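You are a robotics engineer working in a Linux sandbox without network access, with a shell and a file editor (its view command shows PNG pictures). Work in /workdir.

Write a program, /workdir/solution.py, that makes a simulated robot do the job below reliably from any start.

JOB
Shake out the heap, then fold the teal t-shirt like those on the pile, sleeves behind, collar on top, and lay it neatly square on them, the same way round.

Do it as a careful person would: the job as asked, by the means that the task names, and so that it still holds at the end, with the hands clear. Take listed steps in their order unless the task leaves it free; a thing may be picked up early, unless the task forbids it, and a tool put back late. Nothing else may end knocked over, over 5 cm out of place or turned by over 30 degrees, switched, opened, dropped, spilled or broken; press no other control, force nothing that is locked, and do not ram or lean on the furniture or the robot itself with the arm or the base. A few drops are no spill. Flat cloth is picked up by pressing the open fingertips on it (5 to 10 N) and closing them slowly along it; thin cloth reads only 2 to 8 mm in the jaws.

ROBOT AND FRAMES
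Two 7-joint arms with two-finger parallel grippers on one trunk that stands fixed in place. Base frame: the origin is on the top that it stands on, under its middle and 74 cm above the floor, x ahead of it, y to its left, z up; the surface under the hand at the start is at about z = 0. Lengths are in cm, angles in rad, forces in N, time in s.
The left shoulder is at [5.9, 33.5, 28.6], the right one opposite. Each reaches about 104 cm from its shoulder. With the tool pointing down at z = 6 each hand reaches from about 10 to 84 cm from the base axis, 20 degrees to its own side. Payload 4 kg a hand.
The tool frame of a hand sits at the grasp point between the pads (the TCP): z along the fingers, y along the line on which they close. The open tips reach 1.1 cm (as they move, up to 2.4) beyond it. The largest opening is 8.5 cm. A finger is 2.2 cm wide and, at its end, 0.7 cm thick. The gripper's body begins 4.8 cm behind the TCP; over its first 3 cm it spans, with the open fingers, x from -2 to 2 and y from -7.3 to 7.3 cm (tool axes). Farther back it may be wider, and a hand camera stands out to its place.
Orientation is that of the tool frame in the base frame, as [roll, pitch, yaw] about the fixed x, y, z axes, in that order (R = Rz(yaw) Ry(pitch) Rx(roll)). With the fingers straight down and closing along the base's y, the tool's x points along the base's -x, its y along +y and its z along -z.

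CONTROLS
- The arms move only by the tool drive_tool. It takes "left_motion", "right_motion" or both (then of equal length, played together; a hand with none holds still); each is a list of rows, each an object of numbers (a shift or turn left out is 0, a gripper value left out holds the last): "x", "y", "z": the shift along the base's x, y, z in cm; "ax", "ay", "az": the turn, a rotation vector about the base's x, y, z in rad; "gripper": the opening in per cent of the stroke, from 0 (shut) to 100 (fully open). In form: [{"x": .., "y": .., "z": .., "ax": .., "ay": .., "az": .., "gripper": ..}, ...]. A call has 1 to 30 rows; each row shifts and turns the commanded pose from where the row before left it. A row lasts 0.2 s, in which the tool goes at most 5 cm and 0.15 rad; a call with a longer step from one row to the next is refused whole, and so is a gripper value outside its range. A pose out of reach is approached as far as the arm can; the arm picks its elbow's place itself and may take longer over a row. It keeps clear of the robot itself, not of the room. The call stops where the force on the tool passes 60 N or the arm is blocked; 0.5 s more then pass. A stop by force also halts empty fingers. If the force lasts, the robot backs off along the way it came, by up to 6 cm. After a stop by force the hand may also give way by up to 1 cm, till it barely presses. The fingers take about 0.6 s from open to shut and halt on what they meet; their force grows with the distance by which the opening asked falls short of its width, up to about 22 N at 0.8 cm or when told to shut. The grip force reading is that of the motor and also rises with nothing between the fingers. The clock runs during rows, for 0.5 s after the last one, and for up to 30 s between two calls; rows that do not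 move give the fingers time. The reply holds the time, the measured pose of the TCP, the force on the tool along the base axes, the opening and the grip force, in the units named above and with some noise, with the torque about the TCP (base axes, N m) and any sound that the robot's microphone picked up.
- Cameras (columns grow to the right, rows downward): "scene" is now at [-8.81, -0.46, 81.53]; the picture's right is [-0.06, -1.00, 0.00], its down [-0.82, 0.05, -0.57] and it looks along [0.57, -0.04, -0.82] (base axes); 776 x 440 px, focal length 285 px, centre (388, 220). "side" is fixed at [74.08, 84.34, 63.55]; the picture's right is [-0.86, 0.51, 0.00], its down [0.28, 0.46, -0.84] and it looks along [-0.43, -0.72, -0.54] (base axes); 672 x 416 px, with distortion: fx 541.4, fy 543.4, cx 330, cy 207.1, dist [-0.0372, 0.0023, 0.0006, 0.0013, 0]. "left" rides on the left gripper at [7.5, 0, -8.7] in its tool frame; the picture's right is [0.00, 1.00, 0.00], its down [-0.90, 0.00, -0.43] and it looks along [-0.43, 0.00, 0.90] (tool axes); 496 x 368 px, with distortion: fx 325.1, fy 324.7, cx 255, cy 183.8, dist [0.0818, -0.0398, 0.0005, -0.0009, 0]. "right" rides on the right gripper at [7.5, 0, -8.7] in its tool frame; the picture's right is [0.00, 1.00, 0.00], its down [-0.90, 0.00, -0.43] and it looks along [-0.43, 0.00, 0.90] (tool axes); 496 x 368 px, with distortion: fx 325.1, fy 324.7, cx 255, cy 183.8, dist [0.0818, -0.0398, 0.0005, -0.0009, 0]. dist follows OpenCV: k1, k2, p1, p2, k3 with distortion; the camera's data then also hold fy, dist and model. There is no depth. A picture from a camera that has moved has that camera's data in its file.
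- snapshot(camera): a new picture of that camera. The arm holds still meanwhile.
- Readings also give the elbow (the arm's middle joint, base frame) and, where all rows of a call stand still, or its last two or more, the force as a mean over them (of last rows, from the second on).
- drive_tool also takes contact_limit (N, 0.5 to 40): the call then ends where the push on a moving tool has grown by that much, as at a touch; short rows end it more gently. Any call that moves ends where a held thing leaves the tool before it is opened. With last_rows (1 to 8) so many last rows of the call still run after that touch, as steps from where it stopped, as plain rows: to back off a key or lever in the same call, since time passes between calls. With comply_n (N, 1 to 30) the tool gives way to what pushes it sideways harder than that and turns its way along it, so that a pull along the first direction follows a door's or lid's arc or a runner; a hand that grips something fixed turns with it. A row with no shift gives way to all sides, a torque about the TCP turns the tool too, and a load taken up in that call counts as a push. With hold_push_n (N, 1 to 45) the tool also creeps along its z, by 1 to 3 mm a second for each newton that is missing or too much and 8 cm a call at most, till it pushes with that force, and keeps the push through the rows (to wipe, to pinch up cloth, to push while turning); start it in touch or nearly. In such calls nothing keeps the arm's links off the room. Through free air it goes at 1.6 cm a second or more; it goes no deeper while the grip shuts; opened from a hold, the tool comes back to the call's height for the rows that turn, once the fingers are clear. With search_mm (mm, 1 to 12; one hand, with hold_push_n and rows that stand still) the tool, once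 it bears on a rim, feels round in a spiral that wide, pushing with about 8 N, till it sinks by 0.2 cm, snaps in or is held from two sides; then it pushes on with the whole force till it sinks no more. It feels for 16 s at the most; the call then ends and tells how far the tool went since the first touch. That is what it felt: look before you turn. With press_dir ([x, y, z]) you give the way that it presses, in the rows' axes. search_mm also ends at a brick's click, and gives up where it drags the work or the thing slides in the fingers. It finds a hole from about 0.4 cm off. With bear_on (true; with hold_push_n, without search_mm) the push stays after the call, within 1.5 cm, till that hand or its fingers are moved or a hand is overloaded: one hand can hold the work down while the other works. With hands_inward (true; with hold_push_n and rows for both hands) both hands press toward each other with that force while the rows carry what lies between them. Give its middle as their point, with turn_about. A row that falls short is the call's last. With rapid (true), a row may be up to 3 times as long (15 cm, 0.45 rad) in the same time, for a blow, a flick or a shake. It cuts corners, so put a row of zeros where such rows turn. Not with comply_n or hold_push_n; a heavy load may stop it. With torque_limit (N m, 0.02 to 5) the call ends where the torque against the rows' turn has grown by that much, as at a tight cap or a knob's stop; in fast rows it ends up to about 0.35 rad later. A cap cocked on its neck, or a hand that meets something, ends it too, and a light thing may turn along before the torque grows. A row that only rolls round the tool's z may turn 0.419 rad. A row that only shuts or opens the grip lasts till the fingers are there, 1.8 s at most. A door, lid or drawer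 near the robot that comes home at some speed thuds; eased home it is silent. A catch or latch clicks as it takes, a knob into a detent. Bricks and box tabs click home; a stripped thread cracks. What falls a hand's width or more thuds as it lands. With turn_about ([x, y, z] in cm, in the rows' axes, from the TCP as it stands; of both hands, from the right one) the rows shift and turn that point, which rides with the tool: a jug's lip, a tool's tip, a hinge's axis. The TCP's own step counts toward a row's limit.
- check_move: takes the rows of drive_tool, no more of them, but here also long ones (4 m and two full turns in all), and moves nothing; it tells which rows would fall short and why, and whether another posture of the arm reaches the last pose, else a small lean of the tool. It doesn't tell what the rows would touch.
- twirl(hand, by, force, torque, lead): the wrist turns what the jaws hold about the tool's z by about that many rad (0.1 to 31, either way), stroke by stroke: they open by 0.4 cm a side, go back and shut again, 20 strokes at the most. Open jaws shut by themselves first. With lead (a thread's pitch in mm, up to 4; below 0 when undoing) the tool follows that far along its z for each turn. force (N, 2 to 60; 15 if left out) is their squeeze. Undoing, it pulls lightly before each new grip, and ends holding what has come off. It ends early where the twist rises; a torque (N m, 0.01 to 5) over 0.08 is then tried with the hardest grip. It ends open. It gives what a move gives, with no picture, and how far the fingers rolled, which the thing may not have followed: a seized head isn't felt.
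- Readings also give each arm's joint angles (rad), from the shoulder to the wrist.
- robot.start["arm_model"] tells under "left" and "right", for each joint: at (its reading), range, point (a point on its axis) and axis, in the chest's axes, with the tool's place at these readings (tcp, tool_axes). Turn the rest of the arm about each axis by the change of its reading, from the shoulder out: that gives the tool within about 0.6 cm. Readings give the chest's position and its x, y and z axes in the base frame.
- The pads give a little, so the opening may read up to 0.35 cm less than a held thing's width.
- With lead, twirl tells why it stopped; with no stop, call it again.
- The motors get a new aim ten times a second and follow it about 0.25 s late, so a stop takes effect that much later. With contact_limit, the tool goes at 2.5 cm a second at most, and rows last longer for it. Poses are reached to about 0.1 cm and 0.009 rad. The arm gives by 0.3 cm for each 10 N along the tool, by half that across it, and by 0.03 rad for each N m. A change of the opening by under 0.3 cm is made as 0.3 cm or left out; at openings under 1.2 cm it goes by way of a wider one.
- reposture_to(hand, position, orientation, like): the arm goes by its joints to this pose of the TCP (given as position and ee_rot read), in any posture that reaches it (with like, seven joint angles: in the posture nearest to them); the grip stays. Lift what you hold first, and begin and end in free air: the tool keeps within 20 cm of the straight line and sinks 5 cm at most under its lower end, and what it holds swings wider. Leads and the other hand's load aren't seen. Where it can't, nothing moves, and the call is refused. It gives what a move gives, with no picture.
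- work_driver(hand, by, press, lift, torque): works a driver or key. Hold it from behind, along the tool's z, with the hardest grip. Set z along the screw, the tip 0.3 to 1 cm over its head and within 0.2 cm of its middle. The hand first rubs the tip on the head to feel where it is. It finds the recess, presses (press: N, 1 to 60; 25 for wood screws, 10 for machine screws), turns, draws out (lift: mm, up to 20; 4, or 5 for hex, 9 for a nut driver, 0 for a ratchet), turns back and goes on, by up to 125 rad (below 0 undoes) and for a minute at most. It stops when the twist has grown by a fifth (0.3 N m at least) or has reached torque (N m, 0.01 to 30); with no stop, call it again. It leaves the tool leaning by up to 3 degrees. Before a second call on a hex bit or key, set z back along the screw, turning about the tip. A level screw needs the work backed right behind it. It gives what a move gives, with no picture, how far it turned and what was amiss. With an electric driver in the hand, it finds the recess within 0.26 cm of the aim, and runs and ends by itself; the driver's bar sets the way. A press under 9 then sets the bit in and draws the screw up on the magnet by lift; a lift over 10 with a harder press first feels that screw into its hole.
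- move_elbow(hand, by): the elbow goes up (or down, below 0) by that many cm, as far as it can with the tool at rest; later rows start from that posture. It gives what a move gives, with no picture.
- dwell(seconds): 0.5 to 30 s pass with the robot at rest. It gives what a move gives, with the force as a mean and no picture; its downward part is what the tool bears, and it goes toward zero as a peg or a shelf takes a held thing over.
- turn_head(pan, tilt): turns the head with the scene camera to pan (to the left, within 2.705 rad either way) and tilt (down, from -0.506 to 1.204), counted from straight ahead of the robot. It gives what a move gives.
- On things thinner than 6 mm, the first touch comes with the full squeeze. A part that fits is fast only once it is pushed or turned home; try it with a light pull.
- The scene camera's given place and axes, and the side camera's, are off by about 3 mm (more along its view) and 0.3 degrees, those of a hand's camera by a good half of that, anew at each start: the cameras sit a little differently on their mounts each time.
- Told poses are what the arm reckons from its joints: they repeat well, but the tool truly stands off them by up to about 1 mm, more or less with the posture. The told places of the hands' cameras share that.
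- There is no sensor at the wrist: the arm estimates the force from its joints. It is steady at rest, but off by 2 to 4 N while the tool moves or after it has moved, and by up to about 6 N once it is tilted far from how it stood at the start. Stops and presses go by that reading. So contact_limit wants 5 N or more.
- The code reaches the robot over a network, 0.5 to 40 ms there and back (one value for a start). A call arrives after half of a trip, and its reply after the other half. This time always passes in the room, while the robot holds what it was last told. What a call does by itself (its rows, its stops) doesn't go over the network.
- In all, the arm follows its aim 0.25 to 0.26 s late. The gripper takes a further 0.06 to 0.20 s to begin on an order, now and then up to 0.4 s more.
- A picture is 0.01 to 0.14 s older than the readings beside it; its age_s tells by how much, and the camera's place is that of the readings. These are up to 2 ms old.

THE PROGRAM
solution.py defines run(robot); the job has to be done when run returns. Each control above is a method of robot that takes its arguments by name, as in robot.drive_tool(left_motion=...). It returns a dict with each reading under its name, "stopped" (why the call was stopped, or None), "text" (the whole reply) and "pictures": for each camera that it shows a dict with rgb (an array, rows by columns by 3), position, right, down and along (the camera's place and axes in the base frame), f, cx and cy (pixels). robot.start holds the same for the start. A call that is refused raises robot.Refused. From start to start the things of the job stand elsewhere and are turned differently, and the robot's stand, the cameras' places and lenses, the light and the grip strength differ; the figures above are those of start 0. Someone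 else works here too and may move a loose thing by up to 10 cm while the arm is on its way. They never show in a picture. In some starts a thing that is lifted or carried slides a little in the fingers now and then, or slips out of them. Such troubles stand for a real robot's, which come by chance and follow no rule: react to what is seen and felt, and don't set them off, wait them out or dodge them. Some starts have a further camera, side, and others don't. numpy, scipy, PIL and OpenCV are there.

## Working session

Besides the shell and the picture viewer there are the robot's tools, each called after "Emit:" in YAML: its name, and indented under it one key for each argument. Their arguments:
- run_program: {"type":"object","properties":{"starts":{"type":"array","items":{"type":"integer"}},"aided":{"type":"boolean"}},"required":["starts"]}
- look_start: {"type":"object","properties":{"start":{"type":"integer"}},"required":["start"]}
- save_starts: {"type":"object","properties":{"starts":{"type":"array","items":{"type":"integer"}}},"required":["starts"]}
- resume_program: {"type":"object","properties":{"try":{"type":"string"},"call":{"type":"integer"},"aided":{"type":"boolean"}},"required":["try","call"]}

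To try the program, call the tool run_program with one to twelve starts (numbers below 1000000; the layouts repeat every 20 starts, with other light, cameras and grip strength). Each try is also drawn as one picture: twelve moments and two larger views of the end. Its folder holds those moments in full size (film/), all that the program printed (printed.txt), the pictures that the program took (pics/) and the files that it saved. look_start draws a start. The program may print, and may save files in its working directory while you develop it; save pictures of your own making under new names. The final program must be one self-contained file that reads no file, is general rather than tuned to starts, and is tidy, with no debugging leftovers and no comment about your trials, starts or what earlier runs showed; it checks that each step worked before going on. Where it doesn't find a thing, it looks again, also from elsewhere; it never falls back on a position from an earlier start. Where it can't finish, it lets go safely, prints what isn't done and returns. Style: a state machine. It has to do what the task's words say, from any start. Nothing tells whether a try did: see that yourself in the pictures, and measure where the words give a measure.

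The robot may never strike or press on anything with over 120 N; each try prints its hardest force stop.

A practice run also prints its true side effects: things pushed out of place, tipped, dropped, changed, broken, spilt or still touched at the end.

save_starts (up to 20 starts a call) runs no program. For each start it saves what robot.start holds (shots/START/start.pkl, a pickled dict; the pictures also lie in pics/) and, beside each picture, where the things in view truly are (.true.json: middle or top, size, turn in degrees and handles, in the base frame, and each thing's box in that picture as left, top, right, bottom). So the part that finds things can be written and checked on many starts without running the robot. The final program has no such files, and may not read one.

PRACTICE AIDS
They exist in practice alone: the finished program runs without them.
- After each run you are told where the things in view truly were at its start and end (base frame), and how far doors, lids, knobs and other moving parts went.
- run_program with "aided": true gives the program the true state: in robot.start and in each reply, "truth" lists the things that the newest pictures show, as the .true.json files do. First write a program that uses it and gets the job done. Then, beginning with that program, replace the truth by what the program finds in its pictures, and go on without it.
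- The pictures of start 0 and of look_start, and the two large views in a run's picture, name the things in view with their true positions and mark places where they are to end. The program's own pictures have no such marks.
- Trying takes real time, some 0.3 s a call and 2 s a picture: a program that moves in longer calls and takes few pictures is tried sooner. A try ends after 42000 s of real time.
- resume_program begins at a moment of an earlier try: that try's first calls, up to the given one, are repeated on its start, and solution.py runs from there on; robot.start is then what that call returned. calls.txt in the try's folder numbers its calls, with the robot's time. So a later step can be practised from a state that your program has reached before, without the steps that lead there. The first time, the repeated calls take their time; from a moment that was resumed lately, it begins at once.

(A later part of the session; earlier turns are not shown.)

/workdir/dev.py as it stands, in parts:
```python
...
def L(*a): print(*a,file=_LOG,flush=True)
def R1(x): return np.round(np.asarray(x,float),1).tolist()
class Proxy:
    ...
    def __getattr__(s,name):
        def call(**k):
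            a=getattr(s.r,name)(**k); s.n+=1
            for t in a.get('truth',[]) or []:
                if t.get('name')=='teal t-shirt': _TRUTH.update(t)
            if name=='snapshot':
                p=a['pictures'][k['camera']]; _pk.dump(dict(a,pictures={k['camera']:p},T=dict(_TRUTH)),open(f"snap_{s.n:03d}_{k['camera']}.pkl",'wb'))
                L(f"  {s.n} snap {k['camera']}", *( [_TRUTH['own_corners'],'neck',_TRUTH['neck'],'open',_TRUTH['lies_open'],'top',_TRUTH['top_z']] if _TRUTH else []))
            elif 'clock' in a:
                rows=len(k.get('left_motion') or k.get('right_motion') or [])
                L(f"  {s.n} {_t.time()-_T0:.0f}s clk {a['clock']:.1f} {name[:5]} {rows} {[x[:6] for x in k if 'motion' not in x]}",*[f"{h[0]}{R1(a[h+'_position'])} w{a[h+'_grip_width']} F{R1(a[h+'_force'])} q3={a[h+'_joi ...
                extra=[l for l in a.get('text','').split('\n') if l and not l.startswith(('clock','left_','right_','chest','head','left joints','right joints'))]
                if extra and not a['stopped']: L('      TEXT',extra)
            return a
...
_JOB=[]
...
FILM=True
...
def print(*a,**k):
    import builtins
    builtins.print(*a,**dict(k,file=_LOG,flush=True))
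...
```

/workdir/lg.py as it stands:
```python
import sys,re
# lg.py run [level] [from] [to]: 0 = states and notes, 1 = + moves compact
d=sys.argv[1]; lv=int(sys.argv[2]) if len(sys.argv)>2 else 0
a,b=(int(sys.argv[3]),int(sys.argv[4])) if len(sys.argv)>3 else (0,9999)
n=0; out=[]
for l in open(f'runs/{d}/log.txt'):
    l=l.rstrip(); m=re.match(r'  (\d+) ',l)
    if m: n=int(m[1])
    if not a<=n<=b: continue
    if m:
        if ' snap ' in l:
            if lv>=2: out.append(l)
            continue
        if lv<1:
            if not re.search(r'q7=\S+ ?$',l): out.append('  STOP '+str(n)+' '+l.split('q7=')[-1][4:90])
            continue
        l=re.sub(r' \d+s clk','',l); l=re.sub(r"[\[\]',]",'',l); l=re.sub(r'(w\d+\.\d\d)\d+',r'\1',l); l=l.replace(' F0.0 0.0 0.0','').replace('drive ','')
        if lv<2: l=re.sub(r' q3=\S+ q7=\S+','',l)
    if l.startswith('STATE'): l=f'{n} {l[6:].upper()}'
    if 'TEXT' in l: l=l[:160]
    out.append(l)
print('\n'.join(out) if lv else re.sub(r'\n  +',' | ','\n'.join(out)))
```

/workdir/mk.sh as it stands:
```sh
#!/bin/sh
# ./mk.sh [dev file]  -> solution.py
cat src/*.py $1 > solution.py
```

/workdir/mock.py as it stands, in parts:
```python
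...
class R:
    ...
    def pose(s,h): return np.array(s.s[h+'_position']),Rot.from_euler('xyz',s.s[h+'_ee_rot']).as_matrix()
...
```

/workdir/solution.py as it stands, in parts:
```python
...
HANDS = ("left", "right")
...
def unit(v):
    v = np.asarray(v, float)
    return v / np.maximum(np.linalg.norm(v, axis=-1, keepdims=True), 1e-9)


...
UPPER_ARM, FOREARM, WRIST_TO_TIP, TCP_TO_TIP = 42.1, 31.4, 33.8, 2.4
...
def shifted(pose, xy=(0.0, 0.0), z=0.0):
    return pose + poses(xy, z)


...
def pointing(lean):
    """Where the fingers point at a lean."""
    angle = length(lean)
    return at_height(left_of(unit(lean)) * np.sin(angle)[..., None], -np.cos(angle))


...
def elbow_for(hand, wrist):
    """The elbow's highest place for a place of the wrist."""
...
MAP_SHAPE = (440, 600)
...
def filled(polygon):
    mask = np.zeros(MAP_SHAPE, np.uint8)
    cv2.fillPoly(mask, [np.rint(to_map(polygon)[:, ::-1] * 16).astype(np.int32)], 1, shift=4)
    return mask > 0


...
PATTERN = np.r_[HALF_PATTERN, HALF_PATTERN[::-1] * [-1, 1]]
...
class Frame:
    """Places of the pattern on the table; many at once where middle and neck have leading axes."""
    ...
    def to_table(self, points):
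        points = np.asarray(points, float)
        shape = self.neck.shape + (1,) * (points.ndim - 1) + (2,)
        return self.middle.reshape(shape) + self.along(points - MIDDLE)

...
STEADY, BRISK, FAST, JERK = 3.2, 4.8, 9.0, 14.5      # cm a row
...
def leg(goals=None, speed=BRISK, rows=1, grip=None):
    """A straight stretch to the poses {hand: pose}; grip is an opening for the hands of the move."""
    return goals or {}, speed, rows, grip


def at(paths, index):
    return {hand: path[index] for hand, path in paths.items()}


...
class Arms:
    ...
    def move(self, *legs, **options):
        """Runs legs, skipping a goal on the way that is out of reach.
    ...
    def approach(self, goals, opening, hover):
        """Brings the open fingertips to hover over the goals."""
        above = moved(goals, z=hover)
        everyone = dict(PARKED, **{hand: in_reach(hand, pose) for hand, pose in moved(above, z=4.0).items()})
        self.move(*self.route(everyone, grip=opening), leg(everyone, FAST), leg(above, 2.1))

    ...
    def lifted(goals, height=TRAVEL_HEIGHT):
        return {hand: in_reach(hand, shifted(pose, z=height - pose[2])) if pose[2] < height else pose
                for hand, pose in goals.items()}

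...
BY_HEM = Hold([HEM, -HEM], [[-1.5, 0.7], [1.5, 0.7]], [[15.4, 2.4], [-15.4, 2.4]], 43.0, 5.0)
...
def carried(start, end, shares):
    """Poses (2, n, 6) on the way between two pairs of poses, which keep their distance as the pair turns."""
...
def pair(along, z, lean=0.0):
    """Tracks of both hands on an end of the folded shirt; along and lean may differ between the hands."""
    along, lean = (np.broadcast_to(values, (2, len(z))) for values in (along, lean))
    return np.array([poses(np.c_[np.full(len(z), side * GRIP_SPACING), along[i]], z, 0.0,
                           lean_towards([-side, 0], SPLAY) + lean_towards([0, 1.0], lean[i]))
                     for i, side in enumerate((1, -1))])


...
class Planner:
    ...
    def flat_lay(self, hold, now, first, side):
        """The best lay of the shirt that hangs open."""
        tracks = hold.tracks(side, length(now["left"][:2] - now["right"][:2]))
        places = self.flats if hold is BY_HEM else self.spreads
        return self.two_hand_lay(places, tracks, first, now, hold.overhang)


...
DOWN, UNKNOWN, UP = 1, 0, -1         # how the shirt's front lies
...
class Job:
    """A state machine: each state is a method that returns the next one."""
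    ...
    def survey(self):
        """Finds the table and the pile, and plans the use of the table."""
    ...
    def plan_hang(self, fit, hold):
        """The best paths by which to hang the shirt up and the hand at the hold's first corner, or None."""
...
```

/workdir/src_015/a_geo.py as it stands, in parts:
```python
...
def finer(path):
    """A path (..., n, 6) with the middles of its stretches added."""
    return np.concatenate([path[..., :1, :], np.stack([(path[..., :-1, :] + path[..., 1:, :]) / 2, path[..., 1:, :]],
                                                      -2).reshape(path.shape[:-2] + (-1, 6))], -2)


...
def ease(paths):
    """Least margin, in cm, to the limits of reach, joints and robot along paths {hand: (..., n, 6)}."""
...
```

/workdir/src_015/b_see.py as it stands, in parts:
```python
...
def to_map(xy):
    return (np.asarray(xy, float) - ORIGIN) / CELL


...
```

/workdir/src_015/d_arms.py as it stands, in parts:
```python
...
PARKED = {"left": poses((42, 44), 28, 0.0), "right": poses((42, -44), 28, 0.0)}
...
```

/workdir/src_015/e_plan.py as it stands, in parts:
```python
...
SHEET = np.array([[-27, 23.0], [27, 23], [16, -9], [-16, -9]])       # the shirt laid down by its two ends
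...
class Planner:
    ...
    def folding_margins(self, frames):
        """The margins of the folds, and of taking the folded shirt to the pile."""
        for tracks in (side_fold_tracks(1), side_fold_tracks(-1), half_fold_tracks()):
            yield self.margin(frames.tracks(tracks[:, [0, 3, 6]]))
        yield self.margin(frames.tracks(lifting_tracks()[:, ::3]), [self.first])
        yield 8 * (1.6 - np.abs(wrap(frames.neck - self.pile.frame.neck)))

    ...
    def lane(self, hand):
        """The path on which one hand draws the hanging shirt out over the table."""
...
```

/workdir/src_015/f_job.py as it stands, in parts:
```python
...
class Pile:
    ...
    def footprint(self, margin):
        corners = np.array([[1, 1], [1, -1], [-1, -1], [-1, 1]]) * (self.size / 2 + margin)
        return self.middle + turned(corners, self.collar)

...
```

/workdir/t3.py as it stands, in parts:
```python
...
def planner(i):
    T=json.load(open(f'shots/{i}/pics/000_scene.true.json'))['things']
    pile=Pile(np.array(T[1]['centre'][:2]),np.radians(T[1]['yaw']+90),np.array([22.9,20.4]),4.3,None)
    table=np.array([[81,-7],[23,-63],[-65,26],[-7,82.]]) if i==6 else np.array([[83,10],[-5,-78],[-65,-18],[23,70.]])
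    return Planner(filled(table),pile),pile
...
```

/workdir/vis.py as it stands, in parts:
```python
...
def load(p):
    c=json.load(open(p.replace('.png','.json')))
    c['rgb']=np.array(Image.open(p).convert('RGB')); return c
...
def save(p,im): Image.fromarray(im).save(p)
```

```bash
cd /workdir; cat > dry.py <<'EOF'

def run(robot):
    job=Job(Proxy(robot)); _JOB.append(job); job.history=['survey']; A=job.arms
    global FILM; FILM=False
    def attempt(name,f):
        L('STATE',name)
        try: f()
        except (Setback,robot.Refused) as e: L('  FAIL',e)
    def J(): L('   J',*[(R1(A.reading[h+'_joint angles']),R1(A.reading[h+'_elbow']),R1(elbow_for(h,A.pose[h][:3]-WRIST_TO_TIP*pointing(A.pose[h][4:])))) for h in HANDS])
    job.survey(); P=job.planner
    for mid,neck in (((35.4,3.6),-156.8),((35.3,7.1),134.9)):
      fr=Frame(mid,np.radians(neck)); job.shirt=filled(fr.to_table(PATTERN)); job.face=DOWN
      fit=job.matcher.fit(job.shirt,np.ones(MAP_SHAPE,bool),True)[0]
      for mode in ('none','hang','hover'):
        attempt('park',A.park)
        paths,first=job.plan_hang(fit,BY_HEM)
        def untwist():
            for h in HANDS:
                if abs(A.reading[h+'_joint angles'][2])>0.7:
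                    A.reading=job.robot.move_elbow(hand=h,by=30); L('   ',A.reading['text'][-200:].replace('\n','|'))
            J()
        def go():
            A.approach(at(paths,0),44,12.0); J()
            if mode=='hover': untwist()
            A.move(leg(at(paths,2), FAST), leg(at(paths,3), FAST))
            line = unit(A.pose["left"][:2] - A.pose["right"][:2])
            A.move(leg({hand: shifted(A.pose[hand], sign * 2.5 * line) for hand, sign in zip(HANDS, (1, -1))})); J()
            if mode=='hang': untwist()
            m,lp,b=max((P.flat_lay(BY_HEM,dict(A.pose),first,s) for s in (1,-1)),key=lambda r:r[0]); L('  lay',R1(m),R1(P.flats[0].middle[b]),R1(np.degrees(P.flats[0].neck[b])))
            way = carried(*(np.array([pair[hand] for hand in HANDS]) for pair in (A.pose, at(lp, 0))), [0.5, 1])
            A.move(*[leg(dict(zip(HANDS, way[:, i]))) for i in (0, 1)], leg(rows=1)); J()
            A.move(leg(at(lp,1)),leg(at(lp,2)),leg(A.lifted(at(lp,3),14.0))); J()
        attempt(f'{mode} {neck}',go)
EOF
./mk.sh "dev.py dry.py"; tail -5 solution.py
```

```text
            m,lp,b=max((P.flat_lay(BY_HEM,dict(A.pose),first,s) for s in (1,-1)),key=lambda r:r[0]); L('  lay',R1(m),R1(P.flats[0].middle[b]),R1(np.degrees(P.flats[0].neck[b])))
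            way = carried(*(np.array([pair[hand] for hand in HANDS]) for pair in (A.pose, at(lp, 0))), [0.5, 1])
            A.move(*[leg(dict(zip(HANDS, way[:, i]))) for i in (0, 1)], leg(rows=1)); J()
            A.move(leg(at(lp,1)),leg(at(lp,2)),leg(A.lifted(at(lp,3),14.0))); J()
        attempt(f'{mode} {neck}',go)
```

Emit:
run_program:
  starts: [18]
  aided: true

```text
start 18: the program ran to its end; ended at 138 s after 50 calls; force stops 0; side effects: none; picture: runs/016_start18/film.png
truly, at the start (base frame, cm): teal t-shirt middle [34.5, 4.4, 3.7], its own corners (two of the hem, then the upper outer ends) [[28.8, 8.3, 0.2], [34.1, 7.3, 0.2], [43.0, -2.7, 0.1], [29.0, 0.9, 0.5]], the middle of its top edge [36.6, 1.5, 5.7], 17% lying open; folded teal t-shirt middle [29.1, 40.5, 3.9], turned -134.0 degrees; folded teal t-shirt middle [29.4, 39.8, 1.8], turned -135.0 degrees; shirt board middle [28.6, 40.5, 0.4], turned -134.0 degrees
truly, at the end (base frame, cm): teal t-shirt middle [34.5, 4.4, 3.7], its own corners (two of the hem, then the upper outer ends) [[28.8, 8.3, 0.2], [34.1, 7.3, 0.2], [43.0, -2.7, 0.1], [29.0, 0.9, 0.5]], the middle of its top edge [36.6, 1.5, 5.7], 17% lying open
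```

```bash
cd /workdir; python3 lg.py 016_start18 2 8 99 | grep -v snap | sed -E 's/ w[0-9.]+ F[-0-9.]+ [-0-9.]+ [-0-9.]+//g' | cut -c1-260
```

```text
  pile [29.0, 40.5] collar -47.5 [22.6, 20.5] top 4.4 emblem [-2.7, 0.5]
  fits ['c0.07 o0.99 e31', 'c5.12 o0.78 e31'] [35.5, 3.6] -156.8
8 PARK
  9 23.1 9 rapid l42.0 44.0 30.4 q3=-0.0 q7=0.3 r41.8 -44.0 30.4 q3=0.7 q7=0.5
  ease 5.3
  ease 5.3
  ease 5.3
  ease 5.3
  ease 5.3
  ease 5.3
  ease 5.3
  ease 5.3
9 NONE -156.8
  10 27.4 11 rapid l49.6 26.5 14.4 q3=1.4 q7=-1.3 r62.0 -1.8 14.4 q3=0.1 q7=1.5
   J ([0.9, 0.9, 1.4, 1.8, -0.9, 1.3, -1.3], [26.5, 6.9, 54.5], [25.6, 30.1, 65.7]) ([0.5, 0.9, 0.1, 0.9, -0.1, 1.3, 1.5], [35.2, -15.8, 53.6], [35.4, -16.6, 53.9])
  11 29.2 6 rapid l43.6 13.1 52.4 q3=1.7 q7=-1.6 r43.6 -13.2 52.4 q3=0.2 q7=1.1
  12 30.0 1  l43.6 15.7 52.4 q3=1.7 q7=-1.6 r43.6 -15.6 52.4 q3=0.2 q7=1.2
   J ([1.4, 0.4, 1.7, 1.1, -0.6, 1.9, -1.6], [10.1, 17.5, 67.5], [11.6, 30.5, 70.2]) ([0.6, 0.1, 0.2, 1.0, -0.1, 1.8, 1.2], [11.3, -30.2, 70.2], [11.6, -30.5, 70.2])
  lay -1.5 [41.0, 3.0] 130.0
  13 33.0 11  l34.2 34.6 50.3 q3=2.5 q7=-0.3 r10.9 14.4 50.3 q3=0.1 q7=-0.7
   J ([2.0, 0.2, 2.5, 1.4, -0.2, 1.8, -0.3], [3.0, 22.7, 69.3], [0.5, 32.7, 70.3]) ([1.5, 0.3, 0.1, 0.9, -0.0, 1.7, -0.7], [7.1, -21.0, 68.9], [7.2, -21.0, 68.9])
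  14 37.1 13  l58.1 6.6 19.0 q3=1.6 q7=-1.8 r36.6 -15.7 18.0 q3=0.4 q7=0.3
      TEXT ['left hand out of reach, approached as far as the arm can: row 12 (row 12: joint 1 at its end (1 is at the shoulder); short by 3.4 cm and 0.0 rad)']
  FAIL an arm fell short of its goal
14 PARK
  15 39.8 6 rapid l42.0 44.0 30.4 q3=1.0 q7=-0.9 r42.0 -43.9 30.4 q3=0.7 q7=0.5
  16 46.5 repos 0 hand positi like orient l42.0 44.0 30.4 q3=0.0 q7=0.3 r42.0 -43.9 30.4 q3=0.7 q7=0.5
  ease 5.3
  ease 5.3
  ease 5.3
  ease 5.3
  ease 5.3
  ease 5.3
  ease 5.3
  ease 5.3
16 HANG -156.8
  17 50.0 11 rapid l49.6 26.5 14.4 q3=1.4 q7=-1.3 r61.9 -1.7 14.5 q3=0.1 q7=1.5
   J ([0.9, 0.9, 1.4, 1.8, -0.9, 1.3, -1.3], [26.6, 7.1, 54.6], [25.6, 30.1, 65.7]) ([0.6, 0.9, 0.1, 0.9, -0.1, 1.3, 1.5], [34.8, -15.3, 53.6], [35.4, -16.6, 53.9])
  18 52.0 6 rapid l43.6 13.1 52.4 q3=1.6 q7=-1.6 r43.5 -13.0 52.4 q3=0.3 q7=1.1
  19 52.7 1  l43.5 15.6 52.4 q3=1.7 q7=-1.6 r43.6 -15.5 52.4 q3=0.3 q7=1.2
   J ([1.4, 0.4, 1.7, 1.1, -0.6, 1.9, -1.6], [10.4, 17.4, 67.4], [11.6, 30.5, 70.2]) ([0.6, 0.1, 0.3, 1.0, -0.1, 1.8, 1.2], [11.2, -29.9, 70.2], [11.6, -30.5, 70.2])
  20 54.9 move_ 0 hand by l43.6 15.6 52.4 q3=0.9 q7=-1.8 r43.6 -15.5 52.4 q3=0.3 q7=1.2
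      TEXT ['left hand out of reach, approached as far as the arm can: row 1']
    , 0.269, 1.026, -0.059, 1.768, 1.183]|right_elbow: [11.29, -29.8, 70.21]|chest position: [-0.01, -0.0, 28.59]|chest axes: [[1.0, 0.0, 0.0], [0.0, 1.0, 0.0], [0.0, 0.0, 1.0]]|head pan, tilt: [0.0, 1.0]
   J ([1.1, 0.2, 0.9, 1.0, -0.2, 1.8, -1.8], [10.2, 26.6, 70.0], [11.6, 30.5, 70.2]) ([0.6, 0.1, 0.3, 1.0, -0.1, 1.8, 1.2], [11.3, -29.8, 70.2], [11.6, -30.5, 70.2])
  lay -1.5 [41.0, 3.0] 130.0
  21 58.5 11  l34.2 34.5 50.4 q3=0.8 q7=-1.0 r11.0 14.4 50.4 q3=0.1 q7=-0.7
   J ([1.1, -0.3, 0.8, 1.4, 0.3, 1.8, -1.0], [2.2, 43.2, 69.2], [0.5, 32.7, 70.3]) ([1.5, 0.3, 0.1, 0.9, -0.0, 1.7, -0.7], [7.2, -20.9, 68.9], [7.2, -21.0, 68.9])
  22 62.4 13  l62.8 0.9 16.4 q3=0.8 q7=-0.9 r39.2 -18.6 16.5 q3=0.4 q7=0.4
   J ([0.8, 1.0, 0.8, 0.8, -0.7, 1.5, -0.9], [32.2, 7.9, 49.9], [35.9, 16.2, 53.0]) ([0.7, 0.3, 0.4, 2.0, -0.1, 0.8, 0.4], [16.7, -25.0, 68.5], [17.7, -28.0, 68.7])
22 PARK
  23 65.4 7 rapid l42.0 43.9 30.4 q3=0.9 q7=0.5 r42.0 -43.9 30.5 q3=0.7 q7=0.4
  24 68.6 repos 0 hand positi like orient l42.0 44.0 30.4 q3=0.0 q7=0.3 r42.0 -43.9 30.5 q3=0.7 q7=0.4
  ease 5.3
  ease 5.3
  ease 5.3
  ease 5.3
  ease 5.3
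  ease 5.3
  ease 5.3
  ease 5.3
24 HOVER -156.8
  25 72.1 11 rapid l49.6 26.6 14.4 q3=1.4 q7=-1.3 r62.0 -1.7 14.4 q3=0.1 q7=1.5
   J ([0.9, 0.9, 1.4, 1.8, -0.9, 1.3, -1.3], [26.6, 6.9, 54.4], [25.6, 30.1, 65.7]) ([0.6, 0.9, 0.1, 0.9, -0.1, 1.3, 1.5], [35.0, -15.6, 53.6], [35.4, -16.6, 53.9])
  26 74.7 move_ 0 hand by l49.6 26.4 14.4 q3=0.4 q7=-1.9 r62.0 -1.7 14.5 q3=0.1 q7=1.5
      TEXT ['left hand out of reach, approached as far as the arm can: row 1']
    .93, 0.12, 0.908, -0.094, 1.307, 1.515]|right_elbow: [35.0, -15.6, 53.7]|chest position: [-0.01, -0.0, 28.59]|chest axes: [[1.0, 0.0, 0.0], [0.0, 1.0, 0.0], [0.0, 0.0, 1.0]]|head pan, tilt: [0.0, 1.0]
   J ([0.5, 0.5, 0.4, 1.8, -0.3, 0.9, -1.9], [25.1, 24.3, 65.0], [25.6, 30.1, 65.7]) ([0.6, 0.9, 0.1, 0.9, -0.1, 1.3, 1.5], [35.0, -15.6, 53.7], [35.4, -16.6, 53.9])
  27 76.4 6 rapid l43.5 13.1 52.4 q3=0.4 q7=-2.0 r43.6 -13.0 52.4 q3=0.2 q7=1.1
  28 77.1 1  l43.6 15.7 52.4 q3=0.4 q7=-1.9 r43.5 -15.5 52.4 q3=0.2 q7=1.2
   J ([0.7, 0.1, 0.4, 1.0, -0.1, 1.8, -1.9], [11.0, 29.5, 70.2], [11.6, 30.5, 70.2]) ([0.6, 0.1, 0.2, 1.0, -0.1, 1.8, 1.2], [11.4, -30.1, 70.2], [11.6, -30.5, 70.2])
  lay -1.5 [41.0, 3.0] 130.0
  29 80.1 11  l34.2 34.6 50.3 q3=0.5 q7=-0.8 r10.9 14.6 50.4 q3=0.1 q7=-0.7
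   J ([0.6, -0.2, 0.5, 1.4, 0.1, 1.8, -0.8], [0.6, 37.1, 70.1], [0.5, 32.7, 70.3]) ([1.5, 0.3, 0.1, 0.9, -0.0, 1.7, -0.7], [7.1, -20.8, 68.8], [7.2, -21.0, 68.9])
  30 84.0 13  l62.8 1.0 16.5 q3=0.4 q7=-1.1 r39.2 -18.7 16.5 q3=0.4 q7=0.5
   J ([0.6, 1.0, 0.4, 0.8, -0.3, 1.4, -1.1], [34.0, 12.7, 52.6], [35.9, 16.2, 53.0]) ([0.7, 0.3, 0.4, 2.0, -0.2, 0.8, 0.5], [16.7, -25.0, 68.5], [17.7, -28.0, 68.7])
  fits ['c0.06 o0.99 e37', 'c5.25 o0.78 e36'] [35.2, 7.0] 135.1
30 PARK
  31 87.2 7 rapid l42.1 44.0 30.4 q3=0.4 q7=0.4 r41.9 -43.9 30.6 q3=0.7 q7=0.5
  ease 3.3
  ease 5.3
  ease 3.3
  ease 5.3
  ease 5.3
  ease 5.3
  ease 3.3
  ease 3.3
31 NONE 134.9
  32 91.4 10 rapid l61.8 2.4 14.6 q3=0.4 q7=-1.1 r40.2 -19.5 14.5 q3=0.4 q7=0.6
   J ([0.7, 0.9, 0.4, 0.9, -0.3, 1.3, -1.1], [33.1, 12.8, 53.6], [35.3, 16.9, 54.2]) ([0.7, 0.4, 0.4, 2.0, -0.2, 0.8, 0.6], [18.5, -24.1, 67.7], [19.6, -27.7, 68.1])
  33 93.9 6 rapid l43.6 13.1 52.3 q3=0.6 q7=-1.9 r43.6 -13.1 52.4 q3=0.2 q7=1.1
  34 94.6 1  l43.6 15.6 52.3 q3=0.7 q7=-1.9 r43.6 -15.6 52.4 q3=0.2 q7=1.2
   J ([0.9, 0.1, 0.7, 1.0, -0.1, 1.8, -1.9], [10.5, 28.2, 70.1], [11.6, 30.5, 70.2]) ([0.6, 0.1, 0.2, 1.0, -0.1, 1.8, 1.2], [11.4, -29.9, 70.2], [11.6, -30.5, 70.2])
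  lay -1.5 [41.0, 3.0] 130.0
  35 97.6 11  l34.2 34.6 50.3 q3=0.7 q7=-0.9 r10.9 14.5 50.5 q3=0.1 q7=-0.7
   J ([0.9, -0.2, 0.7, 1.4, 0.2, 1.8, -0.9], [1.1, 40.4, 69.7], [0.5, 32.7, 70.3]) ([1.5, 0.3, 0.1, 0.9, -0.0, 1.8, -0.7], [7.1, -20.8, 68.9], [7.2, -21.0, 68.9])
  36 101.5 13  l62.8 1.0 16.6 q3=0.6 q7=-1.0 r39.2 -18.7 16.6 q3=0.4 q7=0.5
   J ([0.7, 1.0, 0.6, 0.8, -0.5, 1.4, -1.0], [32.7, 9.9, 51.5], [35.9, 16.2, 53.0]) ([0.7, 0.3, 0.4, 2.0, -0.1, 0.8, 0.5], [16.8, -24.8, 68.4], [17.7, -28.0, 68.7])
36 PARK
  37 104.6 7 rapid l42.1 44.0 30.4 q3=0.7 q7=0.5 r42.0 -43.9 30.6 q3=0.7 q7=0.5
  ease 3.3
  ease 5.3
  ease 3.3
  ease 5.3
  ease 5.3
  ease 5.3
  ease 3.3
  ease 3.3
37 HANG 134.9
  38 108.6 10 rapid l61.8 2.3 14.4 q3=0.7 q7=-1.0 r40.2 -19.5 14.6 q3=0.4 q7=0.6
   J ([0.8, 1.0, 0.7, 1.0, -0.5, 1.4, -1.0], [31.9, 9.6, 52.1], [35.3, 16.9, 54.2]) ([0.7, 0.4, 0.4, 2.0, -0.2, 0.8, 0.6], [18.6, -24.0, 67.7], [19.6, -27.7, 68.1])
  39 110.4 6 rapid l43.5 13.2 52.4 q3=1.0 q7=-1.9 r43.5 -13.1 52.6 q3=0.2 q7=1.1
  40 111.1 1  l43.5 15.7 52.4 q3=1.0 q7=-1.8 r43.6 -15.6 52.5 q3=0.3 q7=1.2
   J ([1.2, 0.2, 1.0, 1.1, -0.2, 1.8, -1.8], [9.9, 25.9, 69.9], [11.6, 30.5, 70.2]) ([0.6, 0.1, 0.3, 1.0, -0.1, 1.8, 1.2], [11.4, -29.9, 70.2], [11.6, -30.5, 70.2])
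  41 111.9 move_ 0 hand by l43.5 15.7 52.4 q3=1.0 q7=-1.8 r43.6 -15.6 52.5 q3=0.3 q7=1.2
      TEXT ['left hand out of reach, approached as far as the arm can: row 1']
     0.257, 1.018, -0.059, 1.777, 1.182]|right_elbow: [11.42, -29.81, 70.21]|chest position: [-0.01, -0.0, 28.59]|chest axes: [[1.0, 0.0, 0.0], [0.0, 1.0, 0.0], [0.0, 0.0, 1.0]]|head pan, tilt: [0.0, 1.0]
   J ([1.2, 0.2, 1.0, 1.1, -0.2, 1.8, -1.8], [9.9, 25.9, 69.9], [11.6, 30.5, 70.2]) ([0.6, 0.1, 0.3, 1.0, -0.1, 1.8, 1.2], [11.4, -29.8, 70.2], [11.6, -30.5, 70.2])
  lay -1.5 [41.0, 3.0] 130.0
  42 114.9 11  l34.2 34.7 50.4 q3=0.8 q7=-1.1 r10.9 14.5 50.5 q3=0.1 q7=-0.7
   J ([1.3, -0.3, 0.8, 1.4, 0.3, 1.8, -1.1], [3.2, 45.8, 68.6], [0.5, 32.7, 70.3]) ([1.5, 0.3, 0.1, 0.9, -0.0, 1.8, -0.7], [7.2, -20.9, 68.9], [7.2, -21.0, 68.9])
  43 118.2 13  l62.8 1.0 16.3 q3=0.9 q7=-0.9 r39.2 -18.8 16.6 q3=0.4 q7=0.5
   J ([0.8, 1.0, 0.9, 0.8, -0.8, 1.5, -0.9], [32.2, 7.3, 49.2], [35.9, 16.2, 53.0]) ([0.7, 0.3, 0.4, 2.0, -0.2, 0.8, 0.5], [16.7, -24.8, 68.5], [17.7, -28.0, 68.7])
43 PARK
  44 120.7 7 rapid l41.8 44.1 30.5 q3=1.0 q7=0.6 r42.0 -43.9 30.5 q3=0.7 q7=0.4
  45 124.0 repos 0 hand positi like orient l42.0 44.0 30.4 q3=0.0 q7=0.3 r42.0 -43.9 30.5 q3=0.7 q7=0.4
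  ease 3.3
  ease 5.3
  ease 3.3
  ease 5.3
  ease 5.3
  ease 5.3
  ease 3.3
  ease 3.3
45 HOVER 134.9
  46 127.5 10 rapid l61.8 2.4 14.3 q3=0.1 q7=-1.3 r40.2 -19.6 14.5 q3=0.4 q7=0.6
   J ([0.5, 0.9, 0.1, 0.9, -0.1, 1.3, -1.3], [35.0, 16.3, 54.1], [35.3, 16.9, 54.2]) ([0.7, 0.4, 0.4, 2.0, -0.2, 0.8, 0.6], [18.7, -24.1, 67.7], [19.6, -27.7, 68.1])
   J ([0.5, 0.9, 0.1, 0.9, -0.1, 1.3, -1.3], [35.0, 16.3, 54.1], [35.3, 16.9, 54.2]) ([0.7, 0.4, 0.4, 2.0, -0.2, 0.8, 0.6], [18.7, -24.1, 67.7], [19.6, -27.7, 68.1])
  47 130.0 6 rapid l43.7 13.1 52.2 q3=0.3 q7=-2.0 r43.6 -13.1 52.5 q3=0.2 q7=1.1
  48 131.4 1  l43.7 15.6 52.2 q3=0.3 q7=-1.9 r43.6 -15.6 52.5 q3=0.2 q7=1.2
   J ([0.6, 0.1, 0.3, 1.0, -0.1, 1.8, -1.9], [11.3, 29.8, 70.2], [11.6, 30.5, 70.2]) ([0.6, 0.1, 0.2, 1.0, -0.0, 1.8, 1.2], [11.4, -30.0, 70.2], [11.6, -30.5, 70.2])
  lay -1.5 [41.0, 3.0] 130.0
  49 134.4 11  l34.2 34.6 50.3 q3=0.4 q7=-0.7 r11.0 14.4 50.5 q3=0.1 q7=-0.7
   J ([0.5, -0.2, 0.4, 1.4, 0.1, 1.8, -0.7], [0.4, 36.5, 70.1], [0.5, 32.7, 70.3]) ([1.5, 0.3, 0.1, 0.9, -0.0, 1.8, -0.7], [7.4, -20.9, 68.9], [7.2, -21.0, 68.9])
  50 138.3 13  l62.8 0.9 16.3 q3=0.3 q7=-1.1 r39.3 -18.8 16.7 q3=0.4 q7=0.5
   J ([0.6, 1.0, 0.3, 0.8, -0.3, 1.4, -1.1], [34.5, 13.5, 52.7], [35.9, 16.2, 53.0]) ([0.7, 0.3, 0.4, 2.0, -0.2, 0.9, 0.5], [16.7, -24.8, 68.5], [17.7, -28.0, 68.7])
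```

```bash
cd /workdir; python3 - <<'EOF'
import json,numpy as np
for i in range(20):
    T=json.load(open(f'shots/{i}/pics/000_scene.true.json'))['things']
    print(i,[(t['name'][:6],np.round(t.get('centre',[0,0,0])[:2],0).tolist(),t.get('yaw')) for t in T if t['name'][:6]!='folded'],[t['yaw'] for t in T if t['name'][:6]=='folded'])
EOF
cat t6.py; python3 - <<'EOF'
from PIL import Image
ims=[Image.open(f'/workdir/shots/{i}/pics/000_scene.png') for i in (6,13)]
W=Image.new('RGB',(776*2,440))
for k,im in enumerate(ims): W.paste(im,(776*k,0))
W.save('/workdir/v/a.png')
EOF
```

```text
0 [('teal t', [36.0, 6.0], None), ('shirt ', [29.0, 42.0], -139.0)] [-138.0, -139.0]
1 [('teal t', [36.0, 3.0], None), ('shirt ', [29.0, 41.0], -138.0)] [-137.0, -139.0]
2 [('teal t', [36.0, 6.0], None), ('shirt ', [28.0, 41.0], -123.0)] [-122.0, -124.0]
3 [('teal t', [34.0, 4.0], None), ('shirt ', [28.0, 40.0], -142.0)] [-142.0, -143.0]
4 [('teal t', [38.0, 4.0], None), ('shirt ', [31.0, 39.0], -124.0)] [-123.0, -124.0]
5 [('teal t', [38.0, 4.0], None), ('shirt ', [27.0, 41.0], -132.0)] [-131.0, -132.0]
6 [('teal t', [17.0, -15.0], None), ('shirt ', [51.0, -10.0], 153.0)] [154.0, 152.0]
7 [('teal t', [34.0, 4.0], None), ('shirt ', [30.0, 38.0], -138.0)] [-138.0, -139.0]
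8 [('teal t', [36.0, 3.0], None), ('shirt ', [27.0, 41.0], -126.0)] [-126.0, -127.0]
9 [('teal t', [36.0, 3.0], None), ('shirt ', [27.0, 44.0], -136.0)] [-136.0, -137.0]
10 [('teal t', [38.0, 4.0], None), ('shirt ', [30.0, 40.0], -131.0)] [-131.0, -132.0]
11 [('teal t', [38.0, 4.0], None), ('shirt ', [29.0, 40.0], -144.0)] [-143.0, -145.0]
12 [('teal t', [36.0, 6.0], None), ('shirt ', [29.0, 40.0], -132.0)] [-131.0, -132.0]
13 [('teal t', [38.0, 4.0], None), ('shirt ', [35.0, 36.0], -145.0)] [-144.0, -146.0]
14 [('teal t', [36.0, 6.0], None), ('shirt ', [31.0, 40.0], -138.0)] [-138.0, -139.0]
15 [('teal t', [38.0, 4.0], None), ('shirt ', [29.0, 41.0], -143.0)] [-142.0, -144.0]
16 [('teal t', [36.0, 6.0], None), ('shirt ', [33.0, 36.0], -127.0)] [-126.0, -127.0]
17 [('teal t', [38.0, 4.0], None), ('shirt ', [27.0, 43.0], -136.0)] [-136.0, -137.0]
18 [('teal t', [34.0, 4.0], None), ('shirt ', [29.0, 40.0], -134.0)] [-134.0, -135.0]
19 [('teal t', [36.0, 6.0], None), ('shirt ', [29.0, 39.0], -128.0)] [-127.0, -128.0]
from t3 import *
def parts(paths):
    bodies=[];out={}
    for hand, path in paths.items():
        axes = tool_axes(path); wrist = path[..., :3] - WRIST_TO_TIP * axes[..., 2]; elbow = elbow_for(hand, wrist)
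        span = length(wrist - SHOULDER[hand]); fore = np.einsum("...i,...ij->...j", unit(wrist - elbow), axes)
        bend, roll = np.arccos(np.clip(fore[..., 2], -1, 1)), heading_of(fore); body = arm_spheres(hand, path, elbow); bodies.append(body)
        o = np.minimum(length(wrist[..., :2] - SHOULDER[hand][:2]), length(path[..., :2] - SHOULDER[hand][:2]))
        for k,v in dict(near=span-24.6,far=2*(72.5-span),bend=25*(2-bend),out=o-17,roll=15*(2.95-np.abs(np.unwrap(roll))),mast=gap_between(body[..., 4:, :], MAST),own=gap_between(body[..., 15:, :], body[..., :4, :])-1).items(): out[hand[0]+k]=v
    if len(bodies)==2: out['arms']=gap_between(*bodies)-2
    return {k:np.round(v,1).tolist() for k,v in out.items() if v.min()<1}
if __name__=='__main__':
  for i in (3,0,2,13,5):
    P,pile=planner(i); print(i,pile.middle,round(np.degrees(pile.collar)))
    for l in (0.6,0.8,1.0):
        m,paths=both_hands(stacking_tracks(pile,l),P.first); print('  ',l,round(m,1),parts(paths))
  print({h:p.round(1).tolist() for h,p in paths.items()})
```

View /workdir/v/a.png

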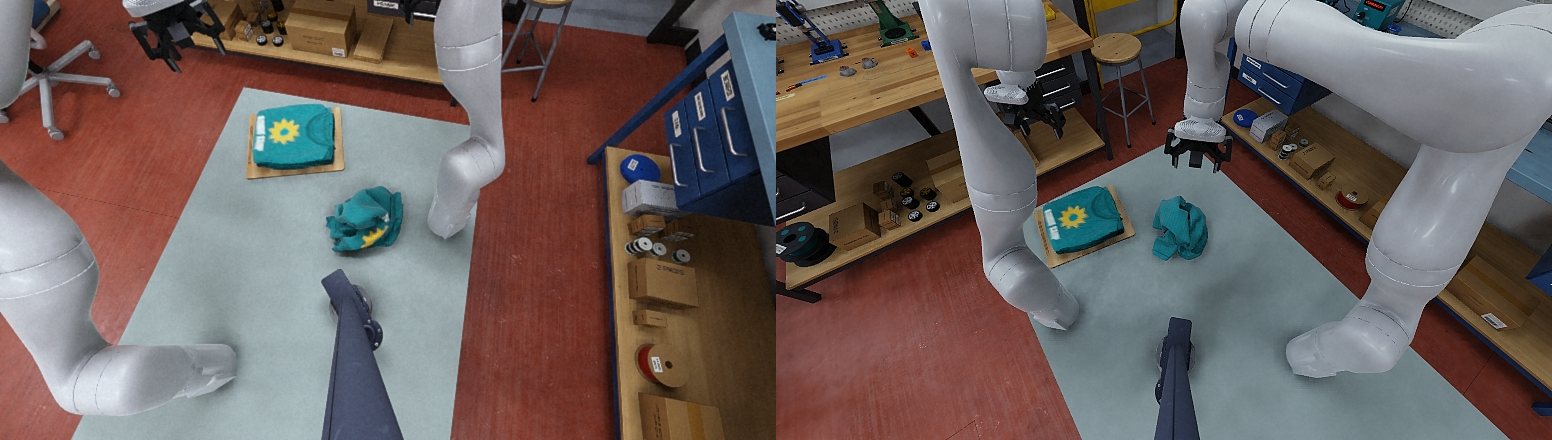

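```bash
cd /workdir; cat > t17.py <<'EOF'
from t6 import *
import pickle
def draw(P,pile,items,scale=1):
    im=np.zeros(MAP_SHAPE+(3,),np.uint8); im[P.on_table>0]=(90,90,90); im[P.room>0]=(170,170,170); im[filled(pile.footprint(0))]=(0,130,130)
    if hasattr(P,'hidden'): im[P.hidden&(P.room>0)]=(140,140,170)
    for c in [(0,0),(6,33),(6,-33)]: cv2.circle(im,tuple(int(v) for v in to_map(c)[::-1]),22,(30,30,30),-1)
    for poly,col in items: cv2.polylines(im,[np.rint(to_map(poly)[:,::-1]).astype(np.int32)],True,col,2)
    return im[::-1,::-1]
if __name__=='__main__':
  ims=[]
  for i in [int(a) for a in sys.argv[1].split(',')]:
    P,pile=planner(i); F=lambda p,k=0:Frame(p[0].middle[k],p[0].neck[k])
    print(i,'best merits lanes,sheets,flats,spreads',[round(p[1][0],1) for p in (P.lanes,P.sheets,P.flats,P.spreads)],'fold',np.round(list(P.folding_margins(P.best_flat)),1),P.best_flat.middle,np.degrees(P.best_flat.neck),P.first)
    items=[(F(P.sheets).to_table(SHEET),(255,0,0)),(F(P.flats).to_table(PATTERN),(0,255,0)),(F(P.spreads).to_table(PATTERN),(255,255,0))]
    ims.append(draw(P,pile,items)); items=[]
    for h,c in zip(HANDS,((255,0,255),(0,0,255))):
        p=P.lane(h); print('  lane',h,p[0,:3].round(),p[-3,:2].round(),ease({h:finer(p),HANDS[h=='left']:PARKED[HANDS[h=='left']][None]}).round(1)); items.append((p[:-2,:2],c))
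    ims.append(draw(P,pile,items))
  from PIL import Image
  Image.fromarray(np.vstack([np.hstack(ims[k:k+2]) for k in range(0,len(ims),2)])).save('v/a.png')
EOF
python3 t17.py 6,13
```

```text
6 best merits lanes,sheets,flats,spreads [np.float64(1.0), np.float64(-4.0), np.float64(-5.5), np.float64(-0.7)] fold [ 0.9 -4.   0.4  0.2 11.5] [33. 11.] 55.0 right
  lane left [-32.  26.  59.] [23. 11.] 0.6
  lane right [18. 12. 59.] [ 33. -43.] 3.0
13 best merits lanes,sheets,flats,spreads [np.float64(2.9), np.float64(-0.4), np.float64(-1.8), np.float64(2.1)] fold [ 2.4  5.4  2.8  1.2 11.5] [35. -5.] 135.0 left
  lane left [ 25. -17.  59.] [65. 23.] 5.4
  lane right [10.  7. 59.] [67.  7.] 4.8
```

View /workdir/v/a.png

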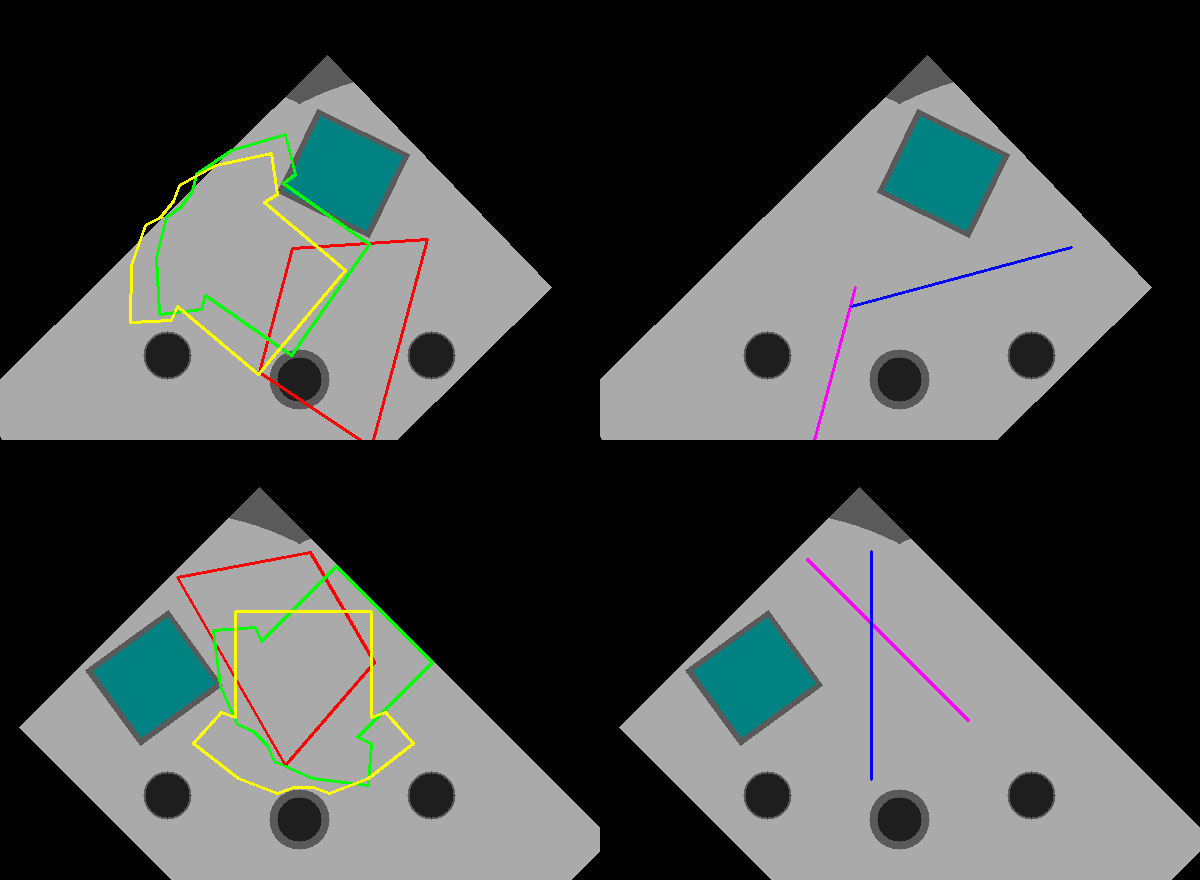

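```bash
cd /workdir; cat vs.py | head -30; python3 lg.py 015_start13 0 | cut -c1-200 | head -40; python3 vs.py 015 13 shake,stretch,spread,smooth 5 0.62
```

```text
import sys,glob,pickle
from vis import *
# vs.py batch starts(all or 1,2) after-states ncols scale : views that follow given states
ims=[]
ds=sorted(glob.glob(f'runs/{sys.argv[1]}_start*'),key=lambda d:int(d.split('start')[1]))
if sys.argv[2]!='all': ds=[d for d in ds if d.split('start')[1] in sys.argv[2].split(',')]
for d in ds:
    for f in sorted(glob.glob(f'{d}/view_*.pkl')):
        v=pickle.load(open(f,'rb')); h=[x for x in v['hist'] if x!='let_go']
        if h[-2] not in sys.argv[3].split(','): continue
        im=v['colour'].astype(np.float32); 
        if v['shirt'] is not None: im*=min(150/np.median(im[v['shirt']][:,1]),1.8)
        im=np.clip(im,0,255).astype(np.uint8); im[~v['seen']]//=3
        if v['T']:
            for k,p in enumerate(v['T']['own_corners']+[v['T']['neck']]):
                cv2.circle(im,(int((p[1]+75)*4),int((p[0]+15)*4)),3,[(255,0,0),(255,0,0),(255,0,255),(255,0,255),(255,255,0)][k],-1)
        im=np.ascontiguousarray(im[60:360,150:450][::-1,::-1]); sc=float(sys.argv[5])
        im=cv2.resize(im,None,fx=sc,fy=sc,interpolation=cv2.INTER_AREA if sc<1 else cv2.INTER_CUBIC)
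        cv2.putText(im,f"s{d.split('start')[1]} #{f.split('view_')[1][:2]} {h[-2][:9]}{'!' if v['hist'][-2]=='let_go' else ''} c{v['call']} {v['T'].get('lies_open','')}",(2,12),0,0.42,(255,255,0),1); ims.append(im)
save('v/a.png',sheet(ims,int(sys.argv[4]))); print(len(ims))
VARIANT {'hem_tilt': 0.06, 'half_tilt': 0.06}
0 SURVEY | pile [35.4, 36.4] collar -55.0 [22.9, 20.4] top 4.6 emblem [-2.6, 0.8]
8 INSPECT | shirt area 347 long 25.3
11 SHAKE
22 INSPECT | shirt area 494 long 43.0
25 SHAKE
36 INSPECT | shirt area 534 long 44.5
39 SHAKE
50 INSPECT | shirt area 555 long 44.6
53 SHAKE
64 INSPECT | shirt area 637 long 44.3
67 SHAKE
78 INSPECT | shirt area 711 long 52.3
81 STRETCH | hang ease 4.2 | STOP 88 stopped in row 13 (left hand): the held thing left the tool; the commanded pose is now
stretch: the left hand holds no cloth
88 LET_GO
104 INSPECT | shirt area 643 long 50.8
107 STRETCH | hang ease 4.2 | STOP 114 stopped in row 11 (left hand): the held thing left the tool; the commanded pose is now
stretch: the left hand holds no cloth
114 LET_GO
130 INSPECT | shirt area 636 long 50.5
134 STRETCH | hang ease -0.4 | STOP 141 stopped in row 15 (left hand): the force on the tool changed by as much as was asked;  | lay -0.9 [37.0, 17.0] 120.0
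153 INSPECT | shirt area 854 long 54.7 | fits ['c6.83 o0.62 e45', 'c7.06 o0.63 e37'] [43.0, 20.1] -107.1 | fits ['c1.31 o0.86 e15', 'c1.34 o0.85 e18', 'c1.37 o0.85 e19', 'c1.49 o0.86 e18'] [40.5, 20.9
157 SPREAD | hang ease 4.3 | STOP 164 stopped in row 9 (right hand): the held thing left the tool; the commanded pose is now
spread: the right hand holds no cloth
164 LET_GO
180 INSPECT | shirt area 828 long 53.5 | fits ['c11.96 o0.52 e35', 'c12.87 o0.50 e40'] [48.8, 6.5] -175.6 | fits ['c1.68 o0.83 e37', 'c1.71 o0.84 e37', 'c1.87 o0.83 e38', 'c1.93 o0.81 e37'] [58.4, -1.
183 SMOOTH | hang ease 3.5 | first r side 1 -6.4 | first r side -1 -3.0 | lay -3.0 [35.0, -3.0] 130.0
203 INSPECT | shirt area 1365 long 53.3 | fits ['c4.33 o0.80 e42', 'c4.36 o0.80 e19'] [36.5, -3.7] 132.8 | fits ['c2.15 o0.86 e17', 'c2.22 o0.86 e45', 'c2.32 o0.86 e45', 'c2.49 o0.85 e15'] [40.0, -2.9
GIVEUP real time
END survey inspect shake inspect shake inspect shake inspect shake inspect shake inspect stretch let_go inspect stretch let_go inspect stretch inspect spread let_go inspect smooth inspect
10
```

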